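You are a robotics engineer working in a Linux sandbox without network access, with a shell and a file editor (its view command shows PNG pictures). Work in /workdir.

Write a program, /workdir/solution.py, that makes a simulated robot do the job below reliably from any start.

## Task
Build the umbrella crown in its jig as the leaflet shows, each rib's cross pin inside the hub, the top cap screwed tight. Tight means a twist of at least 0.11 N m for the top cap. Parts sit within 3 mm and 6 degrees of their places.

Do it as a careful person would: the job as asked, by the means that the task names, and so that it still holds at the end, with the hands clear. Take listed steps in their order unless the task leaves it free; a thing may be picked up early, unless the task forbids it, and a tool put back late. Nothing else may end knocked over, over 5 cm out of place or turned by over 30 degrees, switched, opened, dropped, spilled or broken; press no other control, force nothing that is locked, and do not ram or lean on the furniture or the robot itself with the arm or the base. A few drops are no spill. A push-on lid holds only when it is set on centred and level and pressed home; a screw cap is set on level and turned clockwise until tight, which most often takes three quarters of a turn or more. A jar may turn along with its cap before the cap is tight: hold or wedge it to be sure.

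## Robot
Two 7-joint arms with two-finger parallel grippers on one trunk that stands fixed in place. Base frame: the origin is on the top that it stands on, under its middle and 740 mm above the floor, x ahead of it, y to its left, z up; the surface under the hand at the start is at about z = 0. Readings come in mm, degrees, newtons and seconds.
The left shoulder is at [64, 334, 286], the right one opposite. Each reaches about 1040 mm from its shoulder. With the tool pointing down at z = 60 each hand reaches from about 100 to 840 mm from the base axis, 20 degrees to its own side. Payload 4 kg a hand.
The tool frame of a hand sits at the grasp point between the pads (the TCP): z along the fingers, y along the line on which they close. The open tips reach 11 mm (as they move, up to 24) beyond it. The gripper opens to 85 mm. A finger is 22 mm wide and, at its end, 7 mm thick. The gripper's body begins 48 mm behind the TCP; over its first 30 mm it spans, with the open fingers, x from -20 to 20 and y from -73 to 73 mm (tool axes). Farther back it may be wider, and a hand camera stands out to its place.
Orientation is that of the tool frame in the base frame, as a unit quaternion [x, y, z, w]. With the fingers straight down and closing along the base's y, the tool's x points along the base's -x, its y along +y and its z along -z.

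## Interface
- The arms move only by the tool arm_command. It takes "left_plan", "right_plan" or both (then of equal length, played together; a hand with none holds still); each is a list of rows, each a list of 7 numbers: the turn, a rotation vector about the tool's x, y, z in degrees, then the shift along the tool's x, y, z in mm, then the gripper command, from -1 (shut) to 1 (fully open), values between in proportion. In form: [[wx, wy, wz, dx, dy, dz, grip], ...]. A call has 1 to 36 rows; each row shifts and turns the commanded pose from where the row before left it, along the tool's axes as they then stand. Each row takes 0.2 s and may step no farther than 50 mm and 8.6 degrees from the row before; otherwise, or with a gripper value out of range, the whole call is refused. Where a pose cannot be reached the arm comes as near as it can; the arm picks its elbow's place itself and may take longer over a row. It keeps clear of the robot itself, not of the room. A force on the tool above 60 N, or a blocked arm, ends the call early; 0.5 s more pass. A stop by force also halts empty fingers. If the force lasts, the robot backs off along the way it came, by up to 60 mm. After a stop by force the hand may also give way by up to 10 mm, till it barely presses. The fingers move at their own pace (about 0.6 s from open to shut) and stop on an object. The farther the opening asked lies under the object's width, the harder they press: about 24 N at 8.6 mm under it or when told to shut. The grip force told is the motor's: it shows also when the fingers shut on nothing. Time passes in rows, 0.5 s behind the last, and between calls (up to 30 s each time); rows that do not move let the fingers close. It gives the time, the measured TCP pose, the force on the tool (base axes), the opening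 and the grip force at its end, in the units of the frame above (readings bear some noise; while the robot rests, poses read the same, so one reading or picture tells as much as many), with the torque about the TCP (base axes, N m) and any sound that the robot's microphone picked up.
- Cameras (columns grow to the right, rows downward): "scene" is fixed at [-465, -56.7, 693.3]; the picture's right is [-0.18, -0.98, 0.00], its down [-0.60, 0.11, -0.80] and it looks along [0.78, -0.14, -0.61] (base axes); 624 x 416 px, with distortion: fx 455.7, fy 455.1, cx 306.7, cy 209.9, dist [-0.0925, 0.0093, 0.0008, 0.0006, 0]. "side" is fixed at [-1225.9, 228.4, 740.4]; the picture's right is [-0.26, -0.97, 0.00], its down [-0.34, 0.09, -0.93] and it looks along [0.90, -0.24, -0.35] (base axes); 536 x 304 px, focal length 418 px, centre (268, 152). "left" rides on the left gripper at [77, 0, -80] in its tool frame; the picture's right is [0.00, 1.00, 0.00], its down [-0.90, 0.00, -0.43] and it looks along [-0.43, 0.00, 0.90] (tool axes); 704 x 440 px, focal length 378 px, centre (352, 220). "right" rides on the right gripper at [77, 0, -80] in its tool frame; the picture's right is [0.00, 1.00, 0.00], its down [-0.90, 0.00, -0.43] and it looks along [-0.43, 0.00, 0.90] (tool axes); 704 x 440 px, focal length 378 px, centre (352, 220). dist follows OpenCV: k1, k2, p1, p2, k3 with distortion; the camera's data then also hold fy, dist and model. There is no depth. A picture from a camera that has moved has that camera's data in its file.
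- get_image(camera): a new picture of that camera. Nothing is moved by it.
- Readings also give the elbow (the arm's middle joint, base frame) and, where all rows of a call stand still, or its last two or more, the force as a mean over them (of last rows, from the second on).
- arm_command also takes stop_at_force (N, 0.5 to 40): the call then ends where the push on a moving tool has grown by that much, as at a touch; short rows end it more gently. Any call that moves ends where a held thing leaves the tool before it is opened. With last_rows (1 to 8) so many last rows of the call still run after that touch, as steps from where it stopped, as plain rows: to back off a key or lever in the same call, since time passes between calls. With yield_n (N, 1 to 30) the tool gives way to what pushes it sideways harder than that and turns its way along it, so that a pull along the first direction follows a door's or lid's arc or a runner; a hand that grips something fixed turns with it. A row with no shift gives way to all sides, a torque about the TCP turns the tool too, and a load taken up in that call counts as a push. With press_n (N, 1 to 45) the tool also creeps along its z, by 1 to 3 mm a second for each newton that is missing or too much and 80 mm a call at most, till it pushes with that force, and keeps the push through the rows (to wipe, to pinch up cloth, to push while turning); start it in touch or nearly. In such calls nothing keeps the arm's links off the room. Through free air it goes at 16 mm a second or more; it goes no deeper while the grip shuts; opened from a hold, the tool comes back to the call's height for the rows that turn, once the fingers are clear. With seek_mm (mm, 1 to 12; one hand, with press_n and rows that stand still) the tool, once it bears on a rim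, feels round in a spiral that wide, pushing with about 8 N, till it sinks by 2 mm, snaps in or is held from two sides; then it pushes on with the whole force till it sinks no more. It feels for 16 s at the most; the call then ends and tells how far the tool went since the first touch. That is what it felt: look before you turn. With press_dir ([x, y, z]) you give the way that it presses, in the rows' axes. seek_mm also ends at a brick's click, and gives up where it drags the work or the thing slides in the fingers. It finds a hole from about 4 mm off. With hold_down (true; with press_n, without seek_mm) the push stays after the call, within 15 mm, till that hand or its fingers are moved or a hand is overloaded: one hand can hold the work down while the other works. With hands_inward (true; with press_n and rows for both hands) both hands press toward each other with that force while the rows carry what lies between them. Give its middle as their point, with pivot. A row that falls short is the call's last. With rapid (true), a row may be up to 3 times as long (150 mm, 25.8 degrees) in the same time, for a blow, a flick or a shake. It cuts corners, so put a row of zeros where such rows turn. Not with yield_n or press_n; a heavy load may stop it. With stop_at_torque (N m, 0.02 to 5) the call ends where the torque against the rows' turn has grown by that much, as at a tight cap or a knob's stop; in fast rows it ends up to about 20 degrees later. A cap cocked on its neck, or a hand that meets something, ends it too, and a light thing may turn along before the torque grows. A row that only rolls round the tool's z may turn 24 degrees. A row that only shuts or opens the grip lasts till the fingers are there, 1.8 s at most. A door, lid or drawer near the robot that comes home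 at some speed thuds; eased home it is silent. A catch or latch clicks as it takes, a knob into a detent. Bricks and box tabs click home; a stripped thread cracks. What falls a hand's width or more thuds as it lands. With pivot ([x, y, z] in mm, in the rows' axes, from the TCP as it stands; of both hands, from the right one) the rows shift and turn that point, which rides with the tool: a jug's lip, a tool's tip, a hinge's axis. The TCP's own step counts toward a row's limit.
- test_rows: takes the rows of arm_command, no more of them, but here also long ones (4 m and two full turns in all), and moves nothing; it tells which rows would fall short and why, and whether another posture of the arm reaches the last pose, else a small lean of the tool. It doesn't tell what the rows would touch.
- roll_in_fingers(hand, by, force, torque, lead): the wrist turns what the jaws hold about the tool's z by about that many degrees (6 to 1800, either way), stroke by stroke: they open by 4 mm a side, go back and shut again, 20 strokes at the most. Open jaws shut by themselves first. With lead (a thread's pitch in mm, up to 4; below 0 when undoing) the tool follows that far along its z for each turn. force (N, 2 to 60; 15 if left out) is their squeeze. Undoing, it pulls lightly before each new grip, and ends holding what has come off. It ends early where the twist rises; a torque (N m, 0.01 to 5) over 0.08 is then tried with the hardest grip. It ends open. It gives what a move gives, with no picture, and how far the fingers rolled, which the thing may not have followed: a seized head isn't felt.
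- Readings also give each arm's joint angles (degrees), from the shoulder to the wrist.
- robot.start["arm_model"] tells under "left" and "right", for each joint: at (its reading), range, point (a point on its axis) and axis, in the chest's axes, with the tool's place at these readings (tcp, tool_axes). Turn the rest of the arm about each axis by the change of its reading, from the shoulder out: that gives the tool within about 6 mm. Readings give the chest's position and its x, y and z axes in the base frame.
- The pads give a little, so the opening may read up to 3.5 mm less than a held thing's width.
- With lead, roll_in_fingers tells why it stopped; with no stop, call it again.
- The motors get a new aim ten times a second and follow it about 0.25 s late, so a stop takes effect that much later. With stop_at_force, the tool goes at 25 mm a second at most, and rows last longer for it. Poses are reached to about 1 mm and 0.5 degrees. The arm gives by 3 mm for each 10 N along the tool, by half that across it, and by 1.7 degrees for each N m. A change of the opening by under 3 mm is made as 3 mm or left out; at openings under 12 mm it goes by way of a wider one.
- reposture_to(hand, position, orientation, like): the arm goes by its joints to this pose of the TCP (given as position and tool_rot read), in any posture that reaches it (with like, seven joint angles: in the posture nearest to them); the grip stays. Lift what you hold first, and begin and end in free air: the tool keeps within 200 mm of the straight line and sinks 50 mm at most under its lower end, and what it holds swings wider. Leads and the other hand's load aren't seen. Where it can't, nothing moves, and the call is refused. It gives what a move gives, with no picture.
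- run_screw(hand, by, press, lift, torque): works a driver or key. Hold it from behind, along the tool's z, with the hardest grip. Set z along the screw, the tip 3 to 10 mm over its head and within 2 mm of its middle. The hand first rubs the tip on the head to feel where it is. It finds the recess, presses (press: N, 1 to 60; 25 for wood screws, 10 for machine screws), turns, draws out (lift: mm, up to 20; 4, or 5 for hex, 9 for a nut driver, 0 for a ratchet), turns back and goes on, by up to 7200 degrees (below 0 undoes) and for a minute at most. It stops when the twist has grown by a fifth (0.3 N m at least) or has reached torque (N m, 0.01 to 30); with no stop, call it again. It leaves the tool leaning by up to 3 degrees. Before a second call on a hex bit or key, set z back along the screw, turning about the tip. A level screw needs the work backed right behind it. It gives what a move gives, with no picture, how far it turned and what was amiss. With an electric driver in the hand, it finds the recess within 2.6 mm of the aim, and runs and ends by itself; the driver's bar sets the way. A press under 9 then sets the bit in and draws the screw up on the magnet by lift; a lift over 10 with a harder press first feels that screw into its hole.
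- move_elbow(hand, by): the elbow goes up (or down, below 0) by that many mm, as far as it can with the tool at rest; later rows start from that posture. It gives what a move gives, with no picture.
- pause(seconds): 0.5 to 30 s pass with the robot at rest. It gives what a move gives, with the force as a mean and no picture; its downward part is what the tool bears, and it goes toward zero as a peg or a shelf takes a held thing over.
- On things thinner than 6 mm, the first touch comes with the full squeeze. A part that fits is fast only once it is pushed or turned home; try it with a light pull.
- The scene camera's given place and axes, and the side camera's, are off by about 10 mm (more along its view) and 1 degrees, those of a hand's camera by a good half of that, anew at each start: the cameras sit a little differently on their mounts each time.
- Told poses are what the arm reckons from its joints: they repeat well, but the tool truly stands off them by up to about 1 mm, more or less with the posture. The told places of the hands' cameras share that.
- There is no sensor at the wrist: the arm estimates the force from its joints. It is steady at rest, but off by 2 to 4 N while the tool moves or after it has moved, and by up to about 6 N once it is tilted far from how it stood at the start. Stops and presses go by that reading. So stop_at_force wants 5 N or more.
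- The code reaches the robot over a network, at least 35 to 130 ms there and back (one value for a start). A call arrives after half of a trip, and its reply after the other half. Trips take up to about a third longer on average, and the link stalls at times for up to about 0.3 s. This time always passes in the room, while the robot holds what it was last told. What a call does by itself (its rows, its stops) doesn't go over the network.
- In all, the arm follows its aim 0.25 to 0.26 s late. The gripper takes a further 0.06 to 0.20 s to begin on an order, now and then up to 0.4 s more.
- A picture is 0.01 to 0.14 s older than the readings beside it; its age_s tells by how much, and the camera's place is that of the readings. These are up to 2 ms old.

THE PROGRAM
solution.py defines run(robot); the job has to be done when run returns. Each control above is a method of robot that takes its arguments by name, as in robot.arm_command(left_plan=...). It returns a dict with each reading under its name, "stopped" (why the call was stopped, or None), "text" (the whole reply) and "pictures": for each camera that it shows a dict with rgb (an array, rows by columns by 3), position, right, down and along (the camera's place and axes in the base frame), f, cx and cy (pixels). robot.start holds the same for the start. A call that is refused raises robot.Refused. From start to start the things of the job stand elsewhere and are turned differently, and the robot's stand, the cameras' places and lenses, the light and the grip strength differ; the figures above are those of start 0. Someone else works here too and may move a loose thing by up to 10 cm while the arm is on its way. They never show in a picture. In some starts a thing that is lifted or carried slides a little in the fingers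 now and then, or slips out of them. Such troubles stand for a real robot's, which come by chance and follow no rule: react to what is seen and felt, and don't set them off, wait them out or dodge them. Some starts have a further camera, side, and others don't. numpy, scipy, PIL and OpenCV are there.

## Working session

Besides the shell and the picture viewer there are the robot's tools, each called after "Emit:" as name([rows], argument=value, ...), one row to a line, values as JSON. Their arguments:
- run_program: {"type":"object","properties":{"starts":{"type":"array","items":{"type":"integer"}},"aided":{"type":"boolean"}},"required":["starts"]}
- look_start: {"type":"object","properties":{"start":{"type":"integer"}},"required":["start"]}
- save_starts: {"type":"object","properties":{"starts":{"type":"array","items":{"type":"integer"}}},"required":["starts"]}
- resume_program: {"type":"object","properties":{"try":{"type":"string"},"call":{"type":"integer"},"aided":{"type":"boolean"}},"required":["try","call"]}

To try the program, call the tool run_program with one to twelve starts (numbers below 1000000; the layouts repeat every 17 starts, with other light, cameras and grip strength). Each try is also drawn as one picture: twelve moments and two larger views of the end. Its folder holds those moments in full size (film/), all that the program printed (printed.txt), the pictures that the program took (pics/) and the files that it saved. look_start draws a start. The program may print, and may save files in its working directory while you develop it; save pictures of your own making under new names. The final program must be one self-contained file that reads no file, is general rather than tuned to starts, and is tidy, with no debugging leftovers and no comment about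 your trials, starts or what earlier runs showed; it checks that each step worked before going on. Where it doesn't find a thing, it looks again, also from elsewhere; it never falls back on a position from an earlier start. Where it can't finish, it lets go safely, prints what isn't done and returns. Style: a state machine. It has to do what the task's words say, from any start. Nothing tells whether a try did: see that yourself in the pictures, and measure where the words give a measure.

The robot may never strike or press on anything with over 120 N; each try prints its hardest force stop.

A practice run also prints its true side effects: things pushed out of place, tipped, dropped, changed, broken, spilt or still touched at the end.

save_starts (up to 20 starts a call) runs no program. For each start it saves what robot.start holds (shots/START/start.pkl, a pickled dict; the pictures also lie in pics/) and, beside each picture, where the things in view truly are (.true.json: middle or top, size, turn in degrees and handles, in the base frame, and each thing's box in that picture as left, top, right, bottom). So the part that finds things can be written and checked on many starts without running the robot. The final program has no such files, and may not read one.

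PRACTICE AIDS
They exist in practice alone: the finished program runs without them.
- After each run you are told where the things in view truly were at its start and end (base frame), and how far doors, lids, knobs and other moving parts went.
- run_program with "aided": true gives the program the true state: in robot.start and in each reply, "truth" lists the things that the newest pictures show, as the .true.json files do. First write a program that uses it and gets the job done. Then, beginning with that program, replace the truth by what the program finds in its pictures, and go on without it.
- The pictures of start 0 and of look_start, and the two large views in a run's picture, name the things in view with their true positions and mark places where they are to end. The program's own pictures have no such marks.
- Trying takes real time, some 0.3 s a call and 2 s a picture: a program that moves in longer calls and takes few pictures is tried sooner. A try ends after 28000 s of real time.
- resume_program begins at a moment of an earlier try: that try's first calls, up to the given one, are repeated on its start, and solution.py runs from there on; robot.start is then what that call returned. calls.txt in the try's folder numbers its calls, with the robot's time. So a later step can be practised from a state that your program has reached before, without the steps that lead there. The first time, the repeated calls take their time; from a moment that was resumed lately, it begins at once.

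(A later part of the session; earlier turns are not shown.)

```bash
cd /workdir && cat src/e_arm.py src/f_plan.py
```

```text
# ---------------------------------------------------------------- one arm


class Trouble(Exception):
    """A step did not go as it should."""


class NoWay(Trouble):
    """The arm cannot go the way that was asked for."""


NO_LOAD = np.zeros((0, 4))


def floats(values):
    return [float(v) for v in values]


class Arm:
    """Commands, readings and kinematics of one arm."""

    UPPER_ARM, FOREARM, WRIST = 421.0, 314.0, 309.0

    def __init__(self, robot, hand):
        self.robot, self.hand, self.reply = robot, hand, robot.start
        model = robot.start["arm_model"][hand]
        chest = Pose(robot.start["chest position"], np.array(robot.start["chest axes"]).T)
        self.zero, self.limits = np.array(model["at"]), np.array(model["range"])
        self.pivots = chest.apply(model["point"])
        self.axes = unit(np.array(model["axis"]) @ chest.R.T)
        self.flange = chest @ Pose(model["tcp"], np.array(model["tool_axes"]).T)
        self.shoulder = vec(*self.pivots[0, :2], self.pivots[1, 2])
        self.aim, self.grip = self.pose, 1.0
        self.home = self.pose.p
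        self.mount, self.jig, self.walls, self.parked = np.zeros(6), None, None, False
        self.load, self.load_gap, self.failures = NO_LOAD, 0, []

    def read(self, name):
        return np.array(self.reply[f"{self.hand}_{name}"], float)

    @property
    def pose(self):
        return Pose(self.read("position"), Rotation.from_quat(self.read("tool_rot")).as_matrix())

    @property
    def joints(self):
        return self.read("joint angles")

    @property
    def gap(self):
        return float(self.read("finger_gap"))

    def has_lost_load(self):
        return self.gap < 0.55 * self.load_gap - 0.1

    def forward(self, joints):
        """The tool's pose and the joints' places and axes at these joint angles."""
        link, places, axes = Pose(), [], []
        for pivot, axis, angle in zip(self.pivots, self.axes, joints - self.zero):
            places.append(link.apply(pivot))
            axes.append(link.R @ axis)
            R = turn(axis * angle)
            link = link @ Pose(pivot - R @ pivot, R)
        return link @ self.flange, np.array(places), np.array(axes)

    def base_angle(self, point):
        return np.sign(self.axes[0, 2]) * bearing(point - self.shoulder)

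    def spans(self, pose, margin=10):
        """Whether the wrist's distance from the shoulder allows this pose."""
        return 243 + margin < norm(pose.p - self.WRIST * pose.R[:, 2] - self.shoulder) < 733 - margin

    def raised(self, pose, z):
        """The pose at another height, drawn in or out as far as the wrist's reach demands."""
        pose = pose.at_height(z)
        wrist = pose.p - self.WRIST * pose.R[:, 2] - self.shoulder
        near, far = np.sqrt(np.maximum(vec(256, 720) ** 2 - wrist[2] ** 2, 0))
        out = wrist * FLAT
        return pose.shifted(unit(out) * np.clip(norm(out), near, far) - out)

    def guess(self, pose, swing):
        """Rough joint angles for a pose, with the third joint at swing."""
        wrist = pose.p - self.WRIST * pose.R[:, 2]
        far, upper, fore = norm(wrist - self.shoulder), self.UPPER_ARM, self.FOREARM
        bend = np.arccos(np.clip((far ** 2 - upper ** 2 - fore ** 2) / (2 * upper * fore), -1, 1))
        lift = np.degrees(np.arctan2(fore * np.sin(bend), upper + fore * np.cos(bend)))
        q = vec(self.base_angle(wrist) + 0.7 * swing, angle_between(wrist - self.shoulder, UP) - lift,
                swing, np.degrees(bend), 0, 0, 0)
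        axes = self.forward(q)[2]
        q[4] = wrap(angle_about(axes[4], axes[5], np.cross(axes[4], pose.R[:, 2])), 180)
        for joint, axis in ((5, 2), (6, 0)):
            tool, _, axes = self.forward(q)
            q[joint] = angle_about(axes[joint], tool.R[:, axis], pose.R[:, axis])
        return q

    def inverse(self, pose, seed):
        """Joint angles for a pose near the seed, with the same third joint; or None."""
        q = seed.copy()
        for _ in range(25):
            tool, places, axes = self.forward(q)
            error = np.r_[pose.p - tool.p, 300 * np.radians(turn_of(pose.R @ tool.R.T))]
            if np.abs(error).max() < 0.2:
                return wrap(q)
            slope = np.vstack([np.cross(axes, tool.p - places).T, 300 * axes.T])
            slope[:, 2] = 0
            step = np.degrees(slope.T @ np.linalg.solve(slope @ slope.T + 25 * np.eye(6), error))
            q += step * min(1, 25 / np.abs(step).max())
        return None

    def elbow_room(self, joints):
        """How much nearer to the walls the elbow might be."""
        if self.walls is None:
            return np.inf
        shoulder, elbow = self.walls.distance(np.array([self.shoulder, self.forward(joints)[1][3]]))
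        return elbow - min(110, shoulder - 15)

    def within_limits(self, joints):
        """Whether joint angles keep off the joints' ends, and the elbow off the walls."""
        margin = vec(5, 3, 5, 1, 5, 2, 12)
        return (joints is not None and (joints > self.limits[:, 0] + margin).all()
                and (joints < self.limits[:, 1] - margin).all() and self.elbow_room(joints) > 0)

    def posture(self, poses):
        """Joint angles for the first pose from which all the poses are in reach, or None."""
        if not all(self.spans(pose) for pose in poses):
            return None
        for swing in (0, 15, -15, 30, -30, 42, -42):
            joints = [self.inverse(poses[0], self.guess(poses[0], swing))]
            for pose in poses[1:]:
                if self.within_limits(joints[-1]):
                    joints.append(self.inverse(pose, joints[-1]))
            if self.within_limits(joints[-1]):
                return joints[0]
        return None

    def note(self, reply, aim):
        """Keeps a reply and the commanded pose; returns why the call stopped early, or None."""
        self.reply, why = reply, reply["stopped"]
        if why and "row's line" in why:
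            way = unit(aim.p - self.aim.p)
            aim = aim.shifted(way * ((self.pose.p - aim.p) @ way))
        elif why:
            aim = self.pose
        self.aim = aim
        return why

    def shortfall(self):
        """Notices where the robot has silently kept the hand from its aim."""
        if norm(self.pose.p - self.aim.p) < 5.5 and norm(turn_of(self.pose.R.T @ self.aim.R)) < 4:
            return None
        self.aim = self.pose
        return "it fell short of its aim"

    def rows(self, poses, step):
        """Rows that lead in straight lines through the poses."""
        rows, last = [], self.aim
        for pose in poses:
            spin, shift = turn_of(last.R.T @ pose.R), pose.p - last.p
            n = int(max(1, np.ceil(norm(shift) / step), np.ceil(norm(spin) / 8)))
            rows += [floats([*spin / n, *(last.R @ turn(spin * i / n)).T @ shift / n, self.grip])
                     for i in range(n)]
            last = pose
        return rows

    def move(self, *poses, step=35, rest=0, **options):
        """Goes straight through the poses; returns why it stopped early, or None."""
        rows = self.rows(poses, step) + [[0, 0, 0, 0, 0, 0, self.grip]] * rest
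        for i in range(0, len(rows), 36):
            reply = self.robot.arm_command(**{f"{self.hand}_plan": rows[i:i + 36]}, **options)
            if reply["stopped"]:
                break
        why = self.note(reply, poses[-1] if poses else self.aim)
        return why if why or "press_n" in options else self.shortfall()

    def press(self, force, *poses, **options):
        """Presses straight down while it goes through the poses."""
        why = self.move(*poses, rest=2, press_n=force, press_dir=floats(-UP @ self.aim.R), **options)
        self.aim = self.pose if why else self.pose.shifted(-0.35 * force * UP)
        return why

    def screw(self, angle, torque):
        """Turns what lies between the fingers; returns how far, and whether the twist rose to the torque."""
        reply = self.robot.roll_in_fingers(hand=self.hand, by=angle, force=15, torque=torque, lead=1.0)
        why = self.note(reply, self.aim)
        self.aim = self.pose
        self.ask_gap(self.gap)
        if why and "twist" not in why:
            raise Trouble(f"turning stopped: {why}")
        return reply.get("fingers rolled", 0.0), bool(why)

    def ask_gap(self, gap):
        """Sets the opening that the next rows ask for."""
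        self.grip = float(np.clip(gap / 42.5 - 1, -1, 1))

    def set_gap(self, gap):
        self.ask_gap(gap)
        return self.move(rest=2)

    def swing_to(self, pose, joints):
        """Goes by the joints to a pose; returns why it did not arrive, or None."""
        try:
            reply = self.robot.reposture_to(
                hand=self.hand, position=floats(pose.p), like=floats(joints),
                orientation=floats(Rotation.from_matrix(pose.R).as_quat()))
        except self.robot.Refused as refusal:
            raise NoWay(str(refusal)) from refusal
        self.parked = False
        return self.note(reply, pose) or self.shortfall()

    def look(self):
        picture = self.robot.get_image(camera=self.hand)["pictures"][self.hand]
        return View(picture, self.hand, self.pose.p, self.gap, self.mount)


# ---------------------------------------------------------------- grips and plans


@lru_cache(maxsize=None)
def hand_balls(gap):
    """Balls (x, y, z, radius) that cover the hand at an opening, in tool axes."""
    tip, y = tip_reach(gap), gap / 2
    side = [(x, y + 3.5, tip - z, 4.5) for x in (-7, 0, 7) for z in (4.5, 12, 20, 28)]
    side += [(0, y + 9, tip - 11, 8), (0, y + 9, tip - 24, 8), (0, y + 15, tip - 42, 14),
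             (0, 42 + 0.3 * y, -58, 19), (0, 26, -68, 21), (84, 22, -93, 18), (-42, 12, -83, 19)]
    middle = [(0, 0, -68, 20), (0, 0, -112, 46), (55, 0, -95, 18), (84, 0, -93, 18), (0, 0, -165, 48),
              (48, 0, -168, 35), (0, 0, -230, 50), (0, 0, -305, 60)]
    return np.array(side + [(x, -y, z, r) for x, y, z, r in side] + middle, float)


@lru_cache(maxsize=None)
def finger_points(gap):
    """Points just inside the fingers and the palm at an opening, in tool axes."""
    ys = [side * (gap / 2 + y) for side in (1, -1) for y in (2, 6)]
    return np.array([*product((-10, 0, 10), ys, tip_reach(gap) - np.arange(0.5, 30, 2.5)), (0, 0, -46)])


def backed(tool, distance):
    """A tool pose drawn back along the fingers."""
    return tool.shifted(-distance * tool.R[:, 2])


def along(poses, pitch):
    """Poses a pitch apart on the straight lines through some that are all turned alike."""
    return poses[:1] + [Pose(p, b.R) for a, b in zip(poses, poses[1:])
                        for p in np.linspace(a.p, b.p, int(norm(b.p - a.p) / pitch) + 2)[1:]]


# Where the fingers close on a part, how wide it is there, and how far their tips may pass that point.
Hold = namedtuple("Hold", "place width bites cost", defaults=[0])
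# A straight way for a hand, the opening on it, and the joint angles with which it begins.
Plan = namedtuple("Plan", "arm way opening cost width joints", defaults=[0, None, None])

TIP_HEIGHT, CRUISE_HEIGHT, SAFE_HEIGHT, RIB_RADIUS = 130.0, 138.0, 160.0, 64.6
HANDOVER_COST = 80


class Step:
    """One part of the build: where it may be gripped, and where it ends in the jig.

    seat is the height of the part's foot in the crown, entry where it meets the crown on its way
    down, and end how far the hand takes it; it may bear that much (slack) higher. proof is the
    share of its edges that has to be seen in the crown.
    """

    def __init__(self, name, holds, seat, entry=TIP_HEIGHT, end=None, slack=2.0, sector=0, proof=0.4):
        self.name, self.kind, self.holds, self.sector, self.proof = name, KINDS[name], holds, sector, proof
        self.seat, self.entry, self.end, self.slack = seat, entry, end or seat, slack

    def goals(self, jig):
        """The poses in which the part is right in the jig."""
        if self.name == "rib":
            return [jig @ upright([0, 0, 0], 60 * self.sector) @ Pose([RIB_RADIUS, 0, self.seat])]
        return [jig @ upright([0, 0, self.seat], yaw) for yaw in range(0, 360, self.kind.period or 15)]

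    def balls(self, pose):
        """Balls that outline the part at a pose."""
        points = self.kind.bulk.points
        points = points[::len(points) // 60 + 1]
        return np.c_[pose.apply(points), np.full(len(points), 2.0)]

    def upper_side(self, part):
        """The part's pose, turned over if it is the same that way and then lies more upright."""
        return max((part @ side for side in self.kind.sides), key=lambda pose: pose.R[2, 2])

    @staticmethod
    def skew(held):
        """How far the fingers point from straight down the part, given its pose in the hand."""
        return angle_between(held.R[:, 2], -UP)

    @staticmethod
    def stands(held, width):
        """Whether a hand that holds the part so can stand it on a level."""
        balls = hand_balls(width)
        return (held.local(balls[:, :3])[:, 2] - balls[:, 3] > np.where(balls[:, 3] > 10, 4, -5)).all()

    def grips(self, part, leans, floor):
        """Tool pose, opening, cost and width of each way to grip the part with level jaws."""
        axis = self.kind.axis(part)
        lying = abs(axis[2]) < 0.97
        yaws = (bearing(axis) + vec(0, 180) if lying
                else part.yaw + np.arange(0, 360, 60 if self.name == "shaft" else 15))
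        spares = (11, 7) if self.name == "rib" else (16, 8)
        for side, yaw, hold in product(self.kind.sides, yaws, self.holds):
            pose = part @ side
            square = angle_about(heading(yaw + 90), pose.R[:, 2], UP)
            bites = (6.5, 3) if lying and part.tilt > 3 else hold.bites
            for lean, bite in product({*leans, square if len(leans) > 1 and abs(square) < 50 else 0}, bites):
                R, anchor = tool_down(yaw, lean), pose.apply(hold.place)
                behind = np.clip(0.3 * bite / np.tan(np.radians(max(abs(lean), 1))), 2, 11)
                corner = (anchor - np.copysign(behind, lean) * heading(yaw)) * FLAT
                corner[2] = max(anchor[2] - bite, floor + 0.7)
                tool = Pose(corner - R @ vec(np.copysign(11, lean), 0, tip_reach(hold.width)), R)
                held = tool.inverse() @ pose
                if self.skew(held) > 91 and len(self.kind.sides) > 1:
                    continue
                if self.kind.shape.distance(held.local(finger_points(hold.width))).min() < 0:
                    continue
                cost = abs(lean) / 6 + 5 * (bite != bites[0])
                if self.skew(held) < (40 if self.name == "shaft" else 5):
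                    cost += hold.cost
                elif self.name != "shaft" and self.stands(held, hold.width):
                    cost += hold.cost + 12 + self.skew(held) / 8
                else:
                    cost += HANDOVER_COST + 20 - hold.cost + abs(lean) / 6
                for spare in spares:
                    yield tool, hold.width + spare, cost + 6 * (spare != spares[0]), hold.width

    def in_jaws(self, held, gap):
        """The part's pose in the hand once the jaws have shut on it and turned it square to them."""
        kind, jaws = self.kind, vec(0, 1, 0)
        axis = kind.axis(held)
        grip = held.apply(kind.middle) + axis * ((tip_reach(gap) * UP - held.apply(kind.middle)) @ axis)
        held = held.spun(grip, np.cross(axis, jaws) / norm(np.cross(axis, jaws)) * (angle_between(axis, jaws) - 90))
        if kind.length:
            axis, period = kind.axis(held), 180 if self.name == "rib" else 60
            edgewise = period / 2 * (gap > (4.7 if self.name == "rib" else 9.6))
            held = held.spun(grip, axis * wrap(angle_about(axis, held.R[:, 1], jaws) + edgewise, period))
        return min((held.shifted(-grip * jaws) @ side for side in kind.sides), key=self.skew)


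RIB_HOLDS = [Hold((x, 0, 3), 3.7, (4,), cost) for x, cost in ((-12, 0), (6, 8), (-32, 12), (26, 20))]
STEPS = [
    Step("shaft", [Hold((0, 0, 80), 9, (18, 4)), Hold((0, 0, 28), 9, (4,), 20)], 12, entry=34),
    Step("runner", [Hold((0, 0, 28), 25.6, (6, 1.5)), Hold((0, 0, 8), 17, (4,), 20)], 34, end=39),
    Step("spring", [Hold((0, 0, 15), 14.4, (8, 3))], 66, proof=0.3),
    Step("hub", [Hold((0, 0, 15), 35.4, (6, 2)), Hold((0, 0, 5), 18, (4,), 20)], 87.3),
    *[Step("rib", RIB_HOLDS, 103, entry=113, slack=1.2, sector=sector) for sector in range(6)],
    Step("plate", [Hold((0, 0, 6), 16.8, (2.2,)), Hold((0, 0, 1.5), 33.6, (3,), 20)], 108.3, slack=1.5, proof=0.52),
    Step("washer", [Hold((0, 0, 3), 21.6, (2.1,))], 117.3),
    Step("cap", [Hold((0, 0, 10), 27.2, (6, 1))], 123.3, end=127.1)]


def best_plan(bench, options, but=None, least=1.5, allowed=None):
    """The best of the plans that has room and is in reach, with its joint angles; or None."""
    def shunned(plan):
        end = plan.way[-1]
        fails = sum(norm(end.p - bad.p) < 40 and (end.R * bad.R).sum() > 2.8 for bad in plan.arm.failures)
        return plan._replace(cost=plan.cost + 25 * fails)

    best = None
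    for plan in sorted(map(shunned, options), key=lambda option: option.cost):
        if best and plan.cost >= best.cost:
            break
        if not all(map(plan.arm.spans, plan.way)):
            continue
        room = bench.clearance(along(plan.way, 12), hand_balls(plan.opening), but)
        cost = plan.cost + 1.5 * max(0, 6 - room)
        if room < least or (best and cost >= best.cost) or (allowed and not allowed(plan)):
            continue
        joints = plan.arm.posture(plan.way)
        if joints is not None:
            cost += abs(joints[2]) / 8 + max(0, 35 - joints[3]) / 3 + max(0, abs(joints[6]) - 120) / 15
            cost += abs(joints[6] - plan.arm.joints[6]) / 50
            if not best or cost < best.cost:
                best = plan._replace(cost=cost, joints=joints)
    return best


def free_way(bench, arm, goal, joints, balls):
    """The poses that lead up to a swing by the joints, those that lead down to the goal, and the joints between."""
    def climb(pose, z):
        return [pose] + [arm.raised(pose, level) for level in sorted({SAFE_HEIGHT, z}) if level > pose.p[2] + 1]

    best = None
    for z in np.arange(SAFE_HEIGHT, 481, 25):
        up, down = climb(arm.aim, z), climb(goal, z)
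        a, b = arm.inverse(up[-1], arm.joints), arm.inverse(down[-1], joints)
        if a is None or b is None:
            continue
        swing = np.linspace(a, b, int(np.abs(b - a)[:6].max() / 2 + abs(b - a)[6] / 12) + 2)
        room = 99
        if bench:
            aloft = [pose for pose in along(up, 20) + along(down, 20) if pose.p[2] > SAFE_HEIGHT - 2]
            room = min(bench.clearance([arm.forward(q)[0] for q in swing], balls),
                       bench.clearance(aloft, balls) + 12, min(map(arm.elbow_room, swing)) + 15)
        cost = z / 50 + max(0, 18 - room)
        if room > 1 and (not best or cost < best[0]):
            best = cost, (up[1:], down[::-1], b)
        if room > 18:
            break


def plan_handover(bench, step, giver, held, taker, spots):
    """Plans for both hands by which the other one takes the part from above; or None for both."""
    own, pairs = hand_balls(round(giver.gap)), []
    for side in step.kind.sides:
        for tool, opening, cost, width in step.grips(Pose(), [0], -np.inf):
            tool, other = held @ side @ tool, hand_balls(opening)
            centres = np.array([pose.apply(other[:, :3]) for pose in along([backed(tool, 70), tool], 5)])
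            room = (norm(centres[:, :, None] - own[:, :3]) - other[:, 3:] - own[:, 3]).min()
            if room > 1.5:
                pairs.append((cost - 3 * min(room, 12), tool, opening, width))
    middle, across = held.apply(step.kind.middle), unit(giver.shoulder - taker.shoulder)
    for _, tool, opening, width in sorted(pairs, key=lambda pair: pair[0])[:3]:
        apart = unit(tool.R[:, 2] - UP)
        level = turn(unit(np.cross(apart, across)) * angle_between(apart, across))
        for z, spot in product((170, 260), spots):
            options = []
            for yaw, roll in product((0, -25, 25), range(0, 360, 30)):
                giving = Pose(spot + z * UP, turn_z(yaw) @ turn(roll * across) @ level) @ Pose(-middle)
                taking = giving @ tool
                if max(giving.R[2, 2], taking.R[2, 2]) < 0.1:
                    options.append([Plan(giver, [giving, backed(giving, 70)], round(giver.gap) + 16),
                                    Plan(taker, [backed(taking, 70), taking], opening, 0, width)])
            options = [[best_plan(bench, [plan], least=10) for plan in pair] for pair in options
                       if all(plan.arm.spans(pose) for plan in pair for pose in plan.way)]
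            if any(map(all, options)):
                return min(filter(all, options), key=lambda pair: pair[0].cost + pair[1].cost)
    return None, None
```

```bash
cd /workdir && cat src/g_move.py; sed -n 1,250p src/h_job.py
```

```text
# ---------------------------------------------------------------- both arms over the bench


class Hands:
    """Moves one arm at a time over the bench and keeps the other out of its way."""

    def __init__(self, robot):
        self.arms = [Arm(robot, "right"), Arm(robot, "left")]
        self.arm, self.bench = self.arms[0], None

    @property
    def other(self):
        return self.arms[self.arm is self.arms[0]]

    def go(self, *poses, **options):
        self.insist(self.arm.move(*poses, **options))

    def insist(self, why):
        if why:
            raise Trouble(f"the {self.arm.hand} arm stopped: {why}")
        if self.arm.has_lost_load():
            raise Trouble(f"the {self.arm.hand} hand has lost its part")

    def travel(self, goal, joints=None, detour=True):
        """Takes the hand up, over the things on the bench, and down to the goal."""
        arm = self.arm
        joints = arm.posture([goal]) if joints is None else joints
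        if joints is None:
            raise Trouble("a place is out of reach")
        way = free_way(self.bench, arm, goal, joints, np.vstack([hand_balls(round(arm.gap)), arm.load]))
        try:
            if way is None:
                raise NoWay("there is no free way for the hand")
            up, down, nearby = way
            if up:
                self.go(*up, step=45)
            self.insist(arm.swing_to(down[0], nearby))
        except NoWay as refusal:
            log("NOWAY", refusal)
            if not (detour and self.bench):
                raise
            place = self.bench.jig.p + 300 * UP
            self.travel(Pose(place, tool_down(bearing(arm.shoulder - place))), detour=False)
            return self.travel(goal, joints, detour=False)
        self.go(*down[1:], rest=2)

    def park(self, arm):
        """Folds an arm up over its own base."""
        if not arm.parked:
            self.arm = arm
            joints = vec(arm.base_angle(arm.home), -2, 0, 22, 0, 113, np.clip(arm.joints[6], -90, 90))
            self.travel(arm.forward(joints)[0], joints)
            arm.parked = True

    def use(self, arm):
        """Gives the bench to one arm."""
        self.park(self.arms[arm is self.arms[0]])
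        self.arm = arm
        if arm.jig is None:
            self.calibrate(self.bench.jig)

    def look_round(self, place):
        """Four views from a place high over the bench."""
        arm, views = self.arm, []
        inward = bearing(arm.shoulder - place)
        for angle in vec(135, 45, -45, -135) * np.copysign(1, arm.joints[6]):
            self.travel(Pose(place, tool_down(inward + angle)))
            views.append(arm.look())
        return views

    def look_at(self, place):
        """Up to four views of a place on the bench, from as near as there is room."""
        def reach(arm):
            return norm((place - arm.shoulder)[:2]) - 330 * (arm is self.arm) * (norm((place - arm.shoulder)[:2]) < 680)

        self.use(min(self.arms, key=reach))
        arm, views = self.arm, []
        arm.ask_gap(85)
        inward, toward = bearing(arm.shoulder - place), unit((self.bench.jig.p - place) * FLAT)
        for yaw in inward + vec(135, 45, -45, -135) * np.copysign(1, arm.joints[6]):
            options = [Plan(arm, [arm.raised(Pose(place + 30 * heading(yaw) + aside * toward, tool_down(yaw)), z)], 85,
                            z / 4 + aside / 3) for z, aside in product((210, 260, 310, 360), (0, 50, 100, 150))]
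            plan = best_plan(self.bench, options, least=15)
            if plan:
                self.travel(plan.way[0], plan.joints)
                views.append(arm.look())
        return views

    def calibrate(self, near):
        """Learns how the camera sits and where this arm finds the jig; returns the views."""
        arm, views = self.arm, []
        inward, place = bearing(arm.shoulder - near.p), near.p + 185 * UP
        side = np.copysign(1, arm.joints[6])
        arm.ask_gap(85)
        self.travel(Pose(place + (0 if self.bench else 200) * UP, tool_down(inward + 90 * side)))
        self.go(Pose(place, arm.aim.R), rest=2)
        views.append(arm.look())
        self.travel(Pose(place, tool_down(inward - 90 * side)))
        views.append(arm.look())
        for shift in (-45, 45):
            self.go(Pose(place + arm.aim.R @ vec(20, shift, 0), arm.aim.R), rest=2)
            views.append(arm.look())
        mount, jig = calibrate(views, near)
        log("CAL", arm.hand, mount, jig.pose.p, jig.pose.yaw, jig.support)
        if jig.support < 0.55:
            raise Trouble("the jig is not seen clearly")
        turns = round((near.yaw - jig.pose.yaw) / 60) if self.bench else 0
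        arm.mount, arm.jig = mount, jig.pose @ upright([0, 0, 0], 60 * turns)
        return views


# ---------------------------------------------------------------- the job

LEANS = (0, 12, -12, 24, -24, 36, -36, 44, -48)
TIGHT_TWIST, LEAST_THREAD, MOST_THREAD = 0.22, 900, 2600
STATES_PER_STEP = 130


class Job(Hands):
    """The state machine: each state is a method that returns the next one, or None at the end."""

    def __init__(self, robot):
        super().__init__(robot)
        self.room = np.array(robot.start["pictures"]["scene"]["position"])
        self.todo, self.troubles, self.patience, self.views = list(STEPS), 0, 12, []
        self.sighting = self.plan = self.taking = self.goal = self.held = self.grip_view = None
        self.exact = self.missing = False
        self.lookouts, self.visited, self.turned = None, [], 0

    @property
    def step(self):
        return self.todo[0]

    def hold(self, held):
        """Notes the part's pose in the hand; None if the hand is empty."""
        self.held = held
        self.arm.load = NO_LOAD if held is None else self.step.balls(held)
        self.arm.load_gap = 0 if held is None else self.arm.gap

    def let_go(self, opening):
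        self.hold(None)
        self.arm.set_gap(opening)

    # -------- finding

    def survey(self):
        """Finds the jig, the leaflet, the walls and the parts, from above."""
        for arm in self.arms:
            arm.move(arm.aim.at_height(400))
        if self.views:
            self.views += self.look_round(self.arm.aim.p + 90 * heading(self.troubles * 120))
        else:
            for self.arm in self.arms:
                self.views += self.look_round(self.arm.aim.p)
                self.park(self.arms[0])
        near = find_jig(self.views)
        if near is None:
            raise Trouble("the jig is not found")
        self.views += self.calibrate(near)
        for view in self.views:
            if view.hand == self.arm.hand:
                view.set_mount(self.arm.mount)
        leaflet, shoulders = find_leaflet(self.views, self.arm.jig), [arm.shoulder for arm in self.arms]
        if leaflet is None and self.troubles < 2:
            raise Trouble("the leaflet is not found")
        self.bench = Bench(self.arm.jig, leaflet, Walls(self.views, self.arm.jig, shoulders, self.room), shoulders)
        self.bench.update(self.views)
        for arm in self.arms:
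            arm.walls = self.bench.walls
        self.views, self.troubles, self.patience = [], 0, STATES_PER_STEP
        log("SEEN", leaflet and (leaflet.p, leaflet.yaw), {n: [(s.pose.p[:2].round().tolist(), round(s.score, 2)) for s in v[:6 if n == "rib" else 2]] for n, v in self.bench.seen.items()})
        return self.choose

    def choose(self):
        """Picks the part for the next step and a way to grip it."""
        if not self.todo:
            return self.finish
        log("STEP", self.step.name, self.step.sector)
        if not self.missing:
            for least, self.sighting in product((1.5, -8), self.bench.likely(self.step.name)):
                self.plan = self.plan_grip(self.sighting.pose, least)
                if self.plan:
                    return self.approach
        return self.search

    def miss(self, *places):
        """Notes that the part is to be looked for, beginning at these places and where it seemed to be."""
        places += tuple(s.pose.p for s in self.bench.seen[self.step.name][:3] if not s.stray)
        self.missing, self.visited = True, []
        self.lookouts = self.bench.lookouts(places, [arm.shoulder for arm in self.arms])

    def search(self):
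        """Looks for the part from the next lookout."""
        step, bench = self.step, self.bench
        if self.lookouts is None:
            self.miss()
        if not self.lookouts:
            print(f"No {step.name} is found that a hand can grip.")
            return self.give_up
        place = self.lookouts.pop(0)
        views = self.look_at(place)
        self.visited.append(place)
        if step.name != "cap" and norm(place - bench.jig.p) < 60 and self.is_seated(views):
            bench.loose[step.name] -= 1
            return self.advance
        if step.name == "shaft" and bench.shaft_waits:
            self.missing = not any(s.score > 0.12 for s in bench.update(views, place, 250)["shaft"])
            return self.choose
        finds = locate(views, step.kind, bench, place) if len(views) > 1 else []
        log("SEARCH", place, [(f.pose.p.round(1).tolist(), round(f.pose.tilt), round(f.support, 2), round(f.agreement, 2)) for f in finds])
        for find in finds:
            middle = find.pose.apply(step.kind.middle) * FLAT
            if find.support + find.agreement > 0.9 and min(norm(middle - p) for p in self.visited) > 70:
                self.lookouts.insert(0, middle)
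                break
            if find.support + find.agreement > 1.0 and find.agreement > 0.56:
                bench.add_stray(step.name, find.pose)
                self.missing = False
                return self.choose
        return self.search

    def is_seated(self, views):
        """Whether the views show the part in its place in the crown."""
        step, jig = self.step, self.arm.jig
        goal = step.goals(jig)[0]
        screen = Shape(Placed(JIG, jig), *[Placed(SHAFT, STEPS[0].goals(jig)[0])][:len(self.bench.built)])
        found = fit(views, step.kind.shape, goal, [1.5, 1.5, 0, 0, 0, 2 if step.kind.period else 0],
                    screen=screen.hides)
        log("CHECK", step.name, found.pose.p - goal.p, round(found.pose.yaw - goal.yaw, 1), round(found.support, 2), found.count)
        return found.support > step.proof and norm(found.pose.p - goal.p) < 2.5

    # -------- taking a part

    def plan_grip(self, part, least=1.5):
        """The best way for a hand to grip the part: so that it goes straight into the crown, if that can be."""
        return self.grip_among(part, least, True) or self.grip_among(part, least, False)

    def grip_among(self, part, least, direct):
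        """The best way to come to the part and to take it away again, among the direct grips or all; or None."""
        step, bench = self.step, self.bench
        low, high = step.kind.span(part)
        off_axis = norm((part.apply(step.kind.middle) - bench.jig.p)[:2])
        threaded = off_axis < 8 and low > 8 and part.tilt < 20
        guided = threaded or (step.name == "shaft" and part.tilt < 20) or low > 95
        clear = max(high + 90, SAFE_HEIGHT if off_axis < 190 else 0)

        def allowed(plan):
            out, grip = plan.way[0].p - plan.way[1].p, step.upper_side(part).inverse() @ plan.way[1]
            if direct and all(plan.arm.posture([goal.at_height(z) @ grip for z in (CRUISE_HEIGHT, step.end)]) is None
                              for goal in step.goals(bench.jig)[:3]):
                return False
            return guided or bench.clearance(along([Pose(9 * unit(out)), Pose(out)], 5), step.balls(part), part.p) > 0

        if direct and step.upper_side(part).R[2, 2] < 0.997:
            return None
        options = []
        for tool, opening, cost, width in step.grips(part, (0,) if direct or threaded else LEANS, bench.floor(part.p)):
            way = [backed(tool, (clear + 24 - tool.p[2]) / max(0.85, -tool.R[2, 2])), tool]
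            options += [Plan(arm, way, opening, cost + 12 * (arm is not self.arm), width) for arm in self.arms]
        plan = best_plan(bench, options, part.p, least, allowed)
        log("PLAN", direct, plan and (plan.arm.hand, plan.way[1].p, round(wrap(plan.way[1].yaw + 180)), round(plan.way[1].tilt), plan.opening, round(plan.cost), plan.joints.round()))
        return plan

    def approach(self):
        """Goes over the part and looks where it is now; it may have been moved."""
        step, bench, old = self.step, self.bench, self.sighting
        if self.plan.cost > HANDOVER_COST - 15:
            for arm in self.arms:
                if arm.jig is None:
                    self.use(arm)
        self.use(self.plan.arm)
        self.arm.ask_gap(self.plan.opening)
        self.travel(self.plan.way[0], self.plan.joints)
        view = self.arm.look()
        fresh = [s for s in bench.update([view], old.pose.p, 130).get(step.name, []) if s.score > 0.12]
        log("REFIND", [(s.pose.p.round(1).tolist(), round(s.pose.yaw, 1), round(s.score, 2)) for s in fresh])
        if fresh and not old.stray:
            self.sighting = min(fresh, key=lambda s: norm(s.pose.p - old.pose.p))
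        elif old.pose.tilt < 1:
            self.confirm(view)
        return self.descend

    def confirm(self, view):
        """Corrects the pose of the chosen, upright part by a view; returns the change."""
        step, bench, part = self.step, self.bench, self.sighting.pose
        kind, foot = (KINDS["stand"], Pose(6 * UP)) if bench.shaft_waits else (step.kind, Pose())
        base = part @ foot.inverse()
        found = kind.settle(view, base)
        spin = wrap(found.pose.yaw - base.yaw, 30 if bench.shaft_waits else kind.period) if kind.period else 0
        log("NEAR", found.pose.p - base.p, round(spin, 1), round(found.support, 2))
        if found.support < 0.36:
            bench.forget(step.name, part.p)
            self.miss(part.p)
            self.missing = self.sighting.stray or not bench.likely(step.name) or step.name != "rib"
            raise Trouble(f"the {step.name} is not where it was seen")
        self.sighting = self.sighting._replace(pose=Pose(found.pose.p, turn_z(spin) @ base.R) @ foot)
        return self.sighting.pose @ part.inverse()

    def descend(self):
        """Settles the grip, comes near the part and looks at it once more."""
        step, arm, part = self.step, self.arm, self.sighting.pose
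        self.plan = self.plan_grip(part) or self.plan_grip(part, -3)
        if self.plan is None:
            self.bench.forget(step.name, part.p)
            self.miss(part.p)
            self.missing = not self.bench.likely(step.name)
            raise Trouble(f"there is no room to grip the {step.name}")
        if self.plan.arm is not arm:
            return self.approach
        high, tool = self.plan.way
        arm.ask_gap(self.plan.opening)
        if norm(high.p - arm.aim.p) > 25 or np.abs(self.plan.joints - arm.joints).max() > 12:
            self.travel(high, self.plan.joints)
        self.go(high, backed(tool, max(0, step.kind.span(part)[1] + 24 - tool.p[2]) + 20), rest=2)
        self.exact = part.tilt < 1 and (step.name != "shaft" or self.bench.shaft_waits)
        if self.exact:
            change = self.confirm(arm.look())
            if norm(change.apply(tool.p) - tool.p) > 6 or abs(change.yaw) > 8:
                self.go(high)
                return self.descend
            self.plan = self.plan._replace(way=[change @ high, change @ tool])
        return self.grasp

    def grasp(self):
        """Shuts the fingers on the part and lifts it clear."""
        step, arm, bench, part = self.step, self.arm, self.bench, self.sighting.pose
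        high, tool = self.plan.way
        self.go(backed(tool, max(0, step.kind.span(part)[1] + 24 - tool.p[2]) + 5), step=16)
        arm.move(tool, step=5, rest=1, stop_at_force=9)
        if norm(arm.pose.p - tool.p) < 5:
            arm.set_gap(0)
        log("GRIP", arm.gap, arm.pose.p - tool.p)
        if not -1.4 < arm.gap - self.plan.width < (2.8 if step.kind.length else 1.4):
            arm.set_gap(self.plan.opening)
            arm.move(high, step=15)
            bench.forget(step.name, part.p)
            self.miss(part.p)
            raise Trouble(f"the fingers missed the {step.name}")
        held = step.in_jaws(arm.pose.inverse() @ part, arm.gap)
        self.exact &= step.skew(held) < 5 or step.name == "shaft"
        self.grip_view = arm.look()
        if self.exact and step.name != "shaft":
            found = fit([self.grip_view], step.kind.shape, arm.pose @ held, [2, 2, 0, 0, 0, 3 if step.kind.period else 0])
            log("HELD", held.p, (arm.pose.inverse() @ found.pose).p - held.p, round(found.support, 2))
            held = arm.pose.inverse() @ found.pose
        self.hold(held)
        bench.take(step.name, part.p)
        if step.name == "cap" and norm((part.p - bench.jig.p)[:2]) < 4 and part.p[2] > 120 and part.tilt < 10:
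            arm.press(6)
            return self.tighten
        self.turned = 0
        if step.name == "shaft" and part.tilt < 20:
            self.go(arm.aim.shifted(30 * UP), step=10)
        elif tool.tilt > 3:
            self.go(high, step=25)
        return self.route

    def route(self):
        """Decides where the part goes from this grip: into the crown, onto the bench or into the other hand."""
        step, arm = self.step, self.arm
        if self.exact or (step.name == "shaft" and step.skew(self.held) < 40):
```

```bash
cd /workdir && sed -n 251,520p src/h_job.py; cat dev/wrap.py; cat tr.sh lg.sh
```

```text
            self.plan = self.plan_seat()
            if self.plan:
                return self.carry
        if step.name != "shaft" and step.stands(self.held, round(arm.gap)):
            self.plan = self.plan_spot(Pose(), lambda part: self.grip_among(part, 4, True))
            if self.plan:
                return self.set_down
        if self.other.jig is not None:
            self.plan, self.taking = plan_handover(self.bench, step, arm, self.held, self.other, self.spots())
            if self.plan:
                return self.hand_over
        return self.lay_aside

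    # -------- moving a part to a better grip

    def spots(self):
        """Bare places on the bench, the handiest first."""
        arm, bench = self.arm, self.bench
        spots = [p for p in bench.bare()
                 if 165 < norm(p - bench.jig.p) < 450 and 270 < norm((p - arm.shoulder)[:2]) < 660]
        return sorted(spots, key=lambda p: norm((p - arm.pose.p)[:2]) + norm(p - bench.jig.p))[:60]

    def plan_spot(self, lie, handy):
        """A way to put the part, lying so, on a bare spot where it is handy; or None."""
        arm, bench = self.arm, self.bench
        for spot in self.spots():
            tools = [upright(spot, yaw) @ lie @ self.held.inverse() for yaw in range(0, 360, 30)]
            options = [Plan(arm, [tool.shifted(90 * UP), tool], round(arm.gap) + 16) for tool in tools]
            plan = best_plan(bench, options, least=6, allowed=lambda plan: bench.clearance(plan.way[1:], arm.load) > 20)
            if plan and handy(plan.way[1] @ self.held):
                log("SPOT", spot, plan.way[1].p, round(plan.way[1].tilt), plan.joints.round())
                return plan
        return None

    def lay_aside(self):
        """Plans to put the part down on the open bench, on the side on which it lay."""
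        kind = self.step.kind
        pose = kind.at_rest(self.arm.pose @ self.held, 0)
        self.plan = self.plan_spot(pose.shifted(-pose.apply(kind.middle) * FLAT), self.plan_grip)
        if self.plan is None:
            raise Trouble(f"there is no place to put the {self.step.name} down")
        return self.set_down

    def set_down(self):
        """Puts the part on the bench, to be gripped afresh."""
        step, arm = self.step, self.arm
        high, tool = self.plan.way
        self.travel(high, self.plan.joints)
        self.go(tool.shifted(12 * UP), step=20)
        why = arm.move(tool.shifted(-9 * UP), step=4, stop_at_force=6)
        log("DOWN", arm.pose.p - tool.p, why)
        self.insist("it has come down on something" if arm.pose.p[2] > tool.p[2] + 9 else None)
        pose = tool @ self.held
        self.let_go(self.plan.opening)
        self.bench.loose[step.name] += 1
        if step.upper_side(pose).R[2, 2] > 0.9999 and step.name != "shaft":
            self.bench.add_stray(step.name, pose)
        else:
            self.miss(pose.apply(step.kind.middle))
        self.go(high, step=15)
        return self.choose

    def hand_over(self):
        """Passes the part to the other hand, which takes it as from above."""
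        step, giver, taker, giving, taking = self.step, self.arm, self.other, self.plan, self.taking
        log("HANDOVER", giving.way[0].p, giving.joints.round(), taking.way[1].p, taking.joints.round())
        self.travel(giving.way[0], giving.joints)
        try:
            self.arm = taker
            taker.ask_gap(taking.opening)
            self.travel(taking.way[0], taking.joints)
            self.go(taking.way[1], step=5, rest=2, stop_at_force=10)
            part = giver.pose @ self.held
            log("BEFORE", taker.look().gap)
            taker.set_gap(0)
            log("TAKEN", taker.gap, taker.read("ft_force"))
            if not -1.6 < taker.gap - taking.width < (2.8 if step.kind.length else 1.6):
                raise Trouble(f"the other hand missed the {step.name}")
        except Trouble:
            taker.set_gap(taking.opening)
            if norm(taker.pose.p - taking.way[1].p) < 70:
                taker.move(taking.way[0], step=15)
            self.park(taker)
            raise
        finally:
            self.arm = giver
        self.let_go(giving.opening)
        self.arm = taker
        self.hold(step.in_jaws(taker.pose.inverse() @ part, taker.gap))
        self.exact = False
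        giver.move(giving.way[1], step=12)
        self.use(taker)
        return self.route

    # -------- building

    def plan_seat(self):
        """A way from the jig's edge over the crown and down to the part's place; or None."""
        step, arm, options = self.step, self.arm, []
        out = bearing((arm.pose @ self.held).p - arm.jig.p)
        edges = [(aside, 165) for aside in (0, 40, -40, 80, -80)] + [(0, 1)]
        for goal, (aside, radius) in product(step.goals(arm.jig), edges):
            edge = Pose(arm.jig.p + radius * heading(out + aside) + CRUISE_HEIGHT * UP, goal.R)
            way = [pose @ self.held.inverse() for pose in (edge, goal.at_height(CRUISE_HEIGHT), goal.at_height(step.end))]
            options.append(Plan(arm, way, round(arm.gap) + 11, abs(aside) / 10 + 30 / radius))
        balls = np.vstack([hand_balls(round(arm.gap)), arm.load])
        return best_plan(self.bench, options, least=-3, allowed=lambda plan: self.bench.clearance(plan.way[:1], balls) > 7)

    def carry(self):
        """Takes the part to the jig's edge and looks whether it still sits in the fingers as it did."""
        step, arm, shape = self.step, self.arm, self.step.kind.shape
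        self.goal = (self.plan.way[2] @ self.held).at_height(step.seat)
        log("PLACE", self.plan.way[2].p, round(wrap(self.plan.way[2].yaw + 180)), self.plan.joints.round(), round(self.plan.cost))
        self.travel(self.plan.way[0], self.plan.joints)
        view = arm.look()
        if not self.exact or has_slid(self.grip_view, view, shape.bodies(self.grip_view.tool @ self.held)):
            self.hold(in_hand(view, shape, arm.pose, self.held))
            self.exact = False
        return self.seat if self.exact or step.name == "shaft" else self.route

    def seat(self):
        """Lowers the part till it bears; feels round where it bears too early."""
        step, arm = self.step, self.arm
        tool = self.goal.at_height(step.end) @ self.held.inverse()
        above = tool.shifted((CRUISE_HEIGHT - step.end) * UP)
        self.go(above, rest=1)
        self.go(tool.shifted((step.entry + (4 if self.exact else 12) - step.end) * UP), step=14)
        spins = {"shaft": [5, -5, *range(-10, -56, -5)], "hub": [5, -5, 0]}.get(step.name, [])
        remedies = [("seek", 2), *[("spin", a) for a in spins[:2]], ("seek", 4), *[("spin", a) for a in spins[2:]]]
        for remedy in remedies + [None]:
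            why = arm.move(arm.aim.at_height(tool.p[2] - 4 * (step.name != "runner")), step=5, stop_at_force=8)
            log("SEAT", step.name, (arm.pose @ self.held).p - self.goal.p, why)
            self.insist(why if why and "left the tool" in why else None)
            if remedy and arm.pose.p[2] - tool.p[2] >= step.slack:
                self.feel(*remedy)
            if arm.pose.p[2] - tool.p[2] < step.slack:
                return self.tighten if step.name == "cap" else self.release
        self.go(arm.aim.at_height(above.p[2]), step=12)
        self.exact = False
        raise Trouble(f"the {step.name} does not go into its place")

    def feel(self, remedy, amount):
        """Presses the part down while it feels round in a spiral, or turns about its axis."""
        arm = self.arm
        if remedy == "seek":
            arm.press(9, seek_mm=amount)
        else:
            part = arm.aim @ self.held
            arm.press(6, arm.aim.spun(part.p, wrap(self.goal.yaw + amount - part.yaw, 120) * UP))
        log("FEEL", remedy, amount, (arm.pose @ self.held).p - self.goal.p, arm.reply["stopped"])
        self.insist(None)

    def tighten(self):
        """Screws the cap down, stroke by stroke, till the twist rises twice in a row."""
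        arm, stroke, rises = self.arm, 100, 0
        centre = arm.aim.p
        self.hold(None)
        self.bench.loose["cap"] = 1
        self.miss(centre)
        while rises < 2:
            rolled, tight = arm.screw(stroke, TIGHT_TWIST)
            self.turned, stroke, rises = self.turned + rolled, 200, (rises + 1) * tight
            log("ROLL", rolled, tight, self.turned, arm.pose.p, arm.gap)
            if arm.gap < 27 or self.turned > MOST_THREAD or not (tight or rolled):
                arm.set_gap(42)
                self.turned = 0
                raise Trouble("the cap does not run down its thread")
            self.wind_back(vec(*centre[:2], self.step.seat + 22))
        if self.turned < LEAST_THREAD:
            return self.back_off
        self.bench.loose["cap"] = 0
        self.go(arm.aim.at_height(TIP_HEIGHT + 55), step=25)
        return self.advance

    def wind_back(self, place):
        """Turns the open hand back round the cap, for a full stroke with the elbow in its place."""
        arm = self.arm
        arm.set_gap(42)
        tools = [Pose(place, tool_down(yaw)) for yaw in range(0, 360, 20)]
        options = [(tool, joints) for tool in tools for joints in [arm.posture([tool])] if joints is not None]
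        tool, joints = min(options, key=lambda option: abs(option[1][6] + 100) + 3 * abs(option[1][2]))
        self.insist(arm.swing_to(tool, joints))
        self.go(tool, rest=1)

    def back_off(self):
        """Undoes a cap that jammed before it was down, to start it afresh."""
        arm, start = self.arm, self.arm.aim.shifted(2 * UP)
        for _ in range(int(self.turned / 160) + 2):
            self.go(start.spun(start.p, -160 * UP))
            arm.set_gap(0)
            self.go(start)
            arm.set_gap(42)
        self.turned = 0
        raise Trouble("the cap jammed on its thread")

    def release(self):
        """Lets go of the part, and looks whether it sits in its place."""
        step, arm = self.step, self.arm
        self.let_go(arm.gap + 11)
        self.bench.loose[step.name] += 1
        self.miss(self.bench.jig.p)
        self.go(arm.aim.at_height(TIP_HEIGHT + 45), step=25, rest=2)
        if not self.is_seated([arm.look()]):
            raise Trouble(f"the {step.name} is not seen in its place")
        self.bench.loose[step.name] -= 1
        return self.advance

    def advance(self):
        """Goes on to the next step."""
        step = self.todo.pop(0)
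        self.bench.built.append((step.goals(self.bench.jig)[0], step.kind.bulk))
        self.troubles, self.patience, self.missing, self.lookouts = 0, STATES_PER_STEP, False, None
        for arm in self.arms:
            arm.failures = []
        return self.choose

    # -------- when something goes wrong, and at the end

    def recover(self):
        """Finds out what the hand still holds, and goes on from there."""
        arm = self.arm
        self.troubles += 1
        if self.bench is None:
            return self.survey
        if self.plan:
            self.plan.arm.failures.append(self.plan.way[-1])
        arm.move(rest=2)
        if arm.has_lost_load():
            self.bench.loose[self.step.name] += 1
            self.miss((arm.pose @ self.held).apply(self.step.kind.middle))
            self.let_go(arm.load_gap + 12)
        if self.held is not None:
            return self.route if self.troubles % 4 else self.lay_aside
        if arm.aim.p[2] < SAFE_HEIGHT and arm.aim.tilt > 3:
            arm.move(backed(arm.aim, 50), step=15)
        return self.choose

    def give_up(self):
        """Puts down what the hand holds, takes the hand up and says what is left to do."""
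        print("Not done:", ", ".join(step.name for step in self.todo))
        with suppress(Trouble):
            if self.held is not None:
                self.lay_aside()
                self.set_down()
        arm = self.arm
        if self.held is not None:
            arm.move(arm.aim.at_height(25), step=5, stop_at_force=6)
            self.let_go(arm.gap + 12)
        arm.move(arm.raised(arm.aim, max(260, arm.aim.p[2])))

    def finish(self):
        """Takes the hand clear of the crown."""
        self.arm.move(self.arm.raised(self.arm.aim, 260), rest=2)
        log("END", self.arm.look().gap)
        print("The crown is built.")


def run(robot):
    job = Job(robot)
    state = job.survey
    while state:
        log("STATE", state, job)
        job.patience -= 1
        try:
            state = state() if job.patience else job.give_up()
        except (Trouble, robot.Refused, ValueError) as trouble:
            log("TROUBLE", trouble)
            state = job.recover if job.patience > 0 else None


# ---- development wrapper
import builtins, pickle, os, base64, zlib, copyreg, io
np.set_printoptions(precision=2, suppress=True, linewidth=200, legacy="1.25")
_log = open("log.txt", "w")
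_calls = [0]
class _P(pickle.Pickler):
    def persistent_id(self, o):
        if isinstance(o, _Robot): return "robot"
        if isinstance(o, dict) and "text" in o and "stopped" in o: return "reply"
        if isinstance(o, Step): return ("step", STEPS.index(o))
        if isinstance(o, (Shape, Drum, Block)):
            for k, v in globals().items():
                if v is o: return ("global", k)
        if isinstance(o, type) and o.__name__ in globals() and globals()[o.__name__] is o: return ("global", o.__name__)
        return None
class _U(pickle.Unpickler):
    def persistent_load(self, k):
        return self.robot if k == "robot" else self.robot.start if k == "reply" else STEPS[k[1]] if k[0] == "step" else globals()[k[1]]
def log(*a):
    if a[0] == "STATE":
        try:
            with open(f"s{_calls[0]:04d}_{a[1].__name__}.pkl", "wb") as f: _P(f).dump(a[2])
        except Exception as e: builtins.print("PICKLE", e, file=_log)
        a = ("   >", a[1].__name__, "call", _calls[0])
    if a[0] == "TROUBLE" and not isinstance(a[1], Trouble):
        import traceback; a = ("TROUBLE BUG", traceback.format_exc()); builtins.print("BUG", repr(a[1][-150:]))
    builtins.print(*a, file=_log); _log.flush()
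class _Robot:
    def __init__(self, r): self.r, self.start, self.Refused = r, r.start, r.Refused
    def __getattr__(self, n):
        f = getattr(self.r, n)
        def call(**k):
            _calls[0] += 1
            return f(**k)
        return call
_n = [0]
_look = Arm.look
def _saving_look(self):
    v = _look(self)
    pickle.dump(dict(pic=dict(rgb=v.rgb.astype(np.uint8), f=v.focal, cx=v.centre[0], cy=v.centre[1], **dict(zip(('right','down','along'), (v.tool @ CAMERA).R.T))),
                     hand=self.hand, gap=self.gap, mount=self.mount, tool=(self.pose.p, self.pose.R), truth=self.reply.get("truth")), open(f"v{_n[0]:03d}.pkl", "wb"))
    log(f"   [v{_n[0]:03d}] {self.hand} {v.tool.p}"); _n[0] += 1
    return v
Arm.look = _saving_look
_note = Arm.note
def _noting(self, reply, aim):
    s = _note(self, reply, aim)
    extra = [l for l in reply["text"].split("\n") if not l.startswith(("left", "right", "chest", "time", "stopped", "truth"))]
    log(f"   . {self.hand[0]} t{reply.get('time')} aim {aim.p} y{wrap(aim.yaw+180):.0f} t{aim.tilt:.0f} err {self.pose.p - aim.p} F{self.read('ft_force')} g{self.gap} q{self.joints.round().astype(int)}", (s or "")[:110], " | ".join(extra)[:300])
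    return s
Arm.note = _noting
_swing = Arm.swing_to
def _swinging(self, pose, joints):
    try: r = _swing(self, pose, joints)
    except NoWay as e:
        log("   SWING REFUSED", self.joints.round(), pose.p, joints.round(), str(e)[:300]); raise
    if r: log("   SWING FAILED", pose.p, joints.round(), r[:300])
    return r
Arm.swing_to = _swinging
_run = run
def _load(robot, blob):
    u = _U(io.BytesIO(zlib.decompress(base64.b64decode(blob)))); u.robot = robot
    return u.load()
def _loop(job, state):
    while state:
        log("STATE", state, job)
        job.patience -= 1
        try: state = state() if job.patience else job.give_up()
        except (Trouble, job.arm.robot.Refused, ValueError) as trouble:
            log("TROUBLE", trouble); state = job.recover if job.patience > 0 else None
def run(robot):
    try:
        robot = _Robot(robot)
        if "_BLOB" in globals():
            _calls[0] = _CALL
            job = _load(robot, _BLOB)
            if "experiment" in globals(): experiment(job, robot)
            else: _loop(job, getattr(job, _STATE))
        else: _run(robot)
    except Exception:
        import traceback; log(traceback.format_exc()); builtins.print("EXC", traceback.format_exc()[-200:])
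#!/bin/bash
# tr.sh RUN: troubles and remedies in each start of a run
for d in runs/$1_start*; do echo "== $d"; awk '/^STEP/{s=$2 $3} /^TROUBLE|^NOWAY|^SEARCH|^FEEL|^SPOT|^HANDOVER|^TAKEN|^REFIT|SWING|PICKLE|heard: (thud|crack)|^INJECT/{print s": "$0}' $d/log.txt | sed 's/array//g' | cut -c1-${2:-170}; done
#!/bin/bash
# lg.sh start [width]: key lines of the last log
cat $(ls -d runs/*_start$1|tail -1)/log.txt | grep -v '^   \. \|^   \[v\|^   > \|^PLAN\|^SEEN\|^PLACE' | sed 's/stopped in row.*changed by.*/FORCE/; s/array//g' | cut -c1-${2:-150}
```

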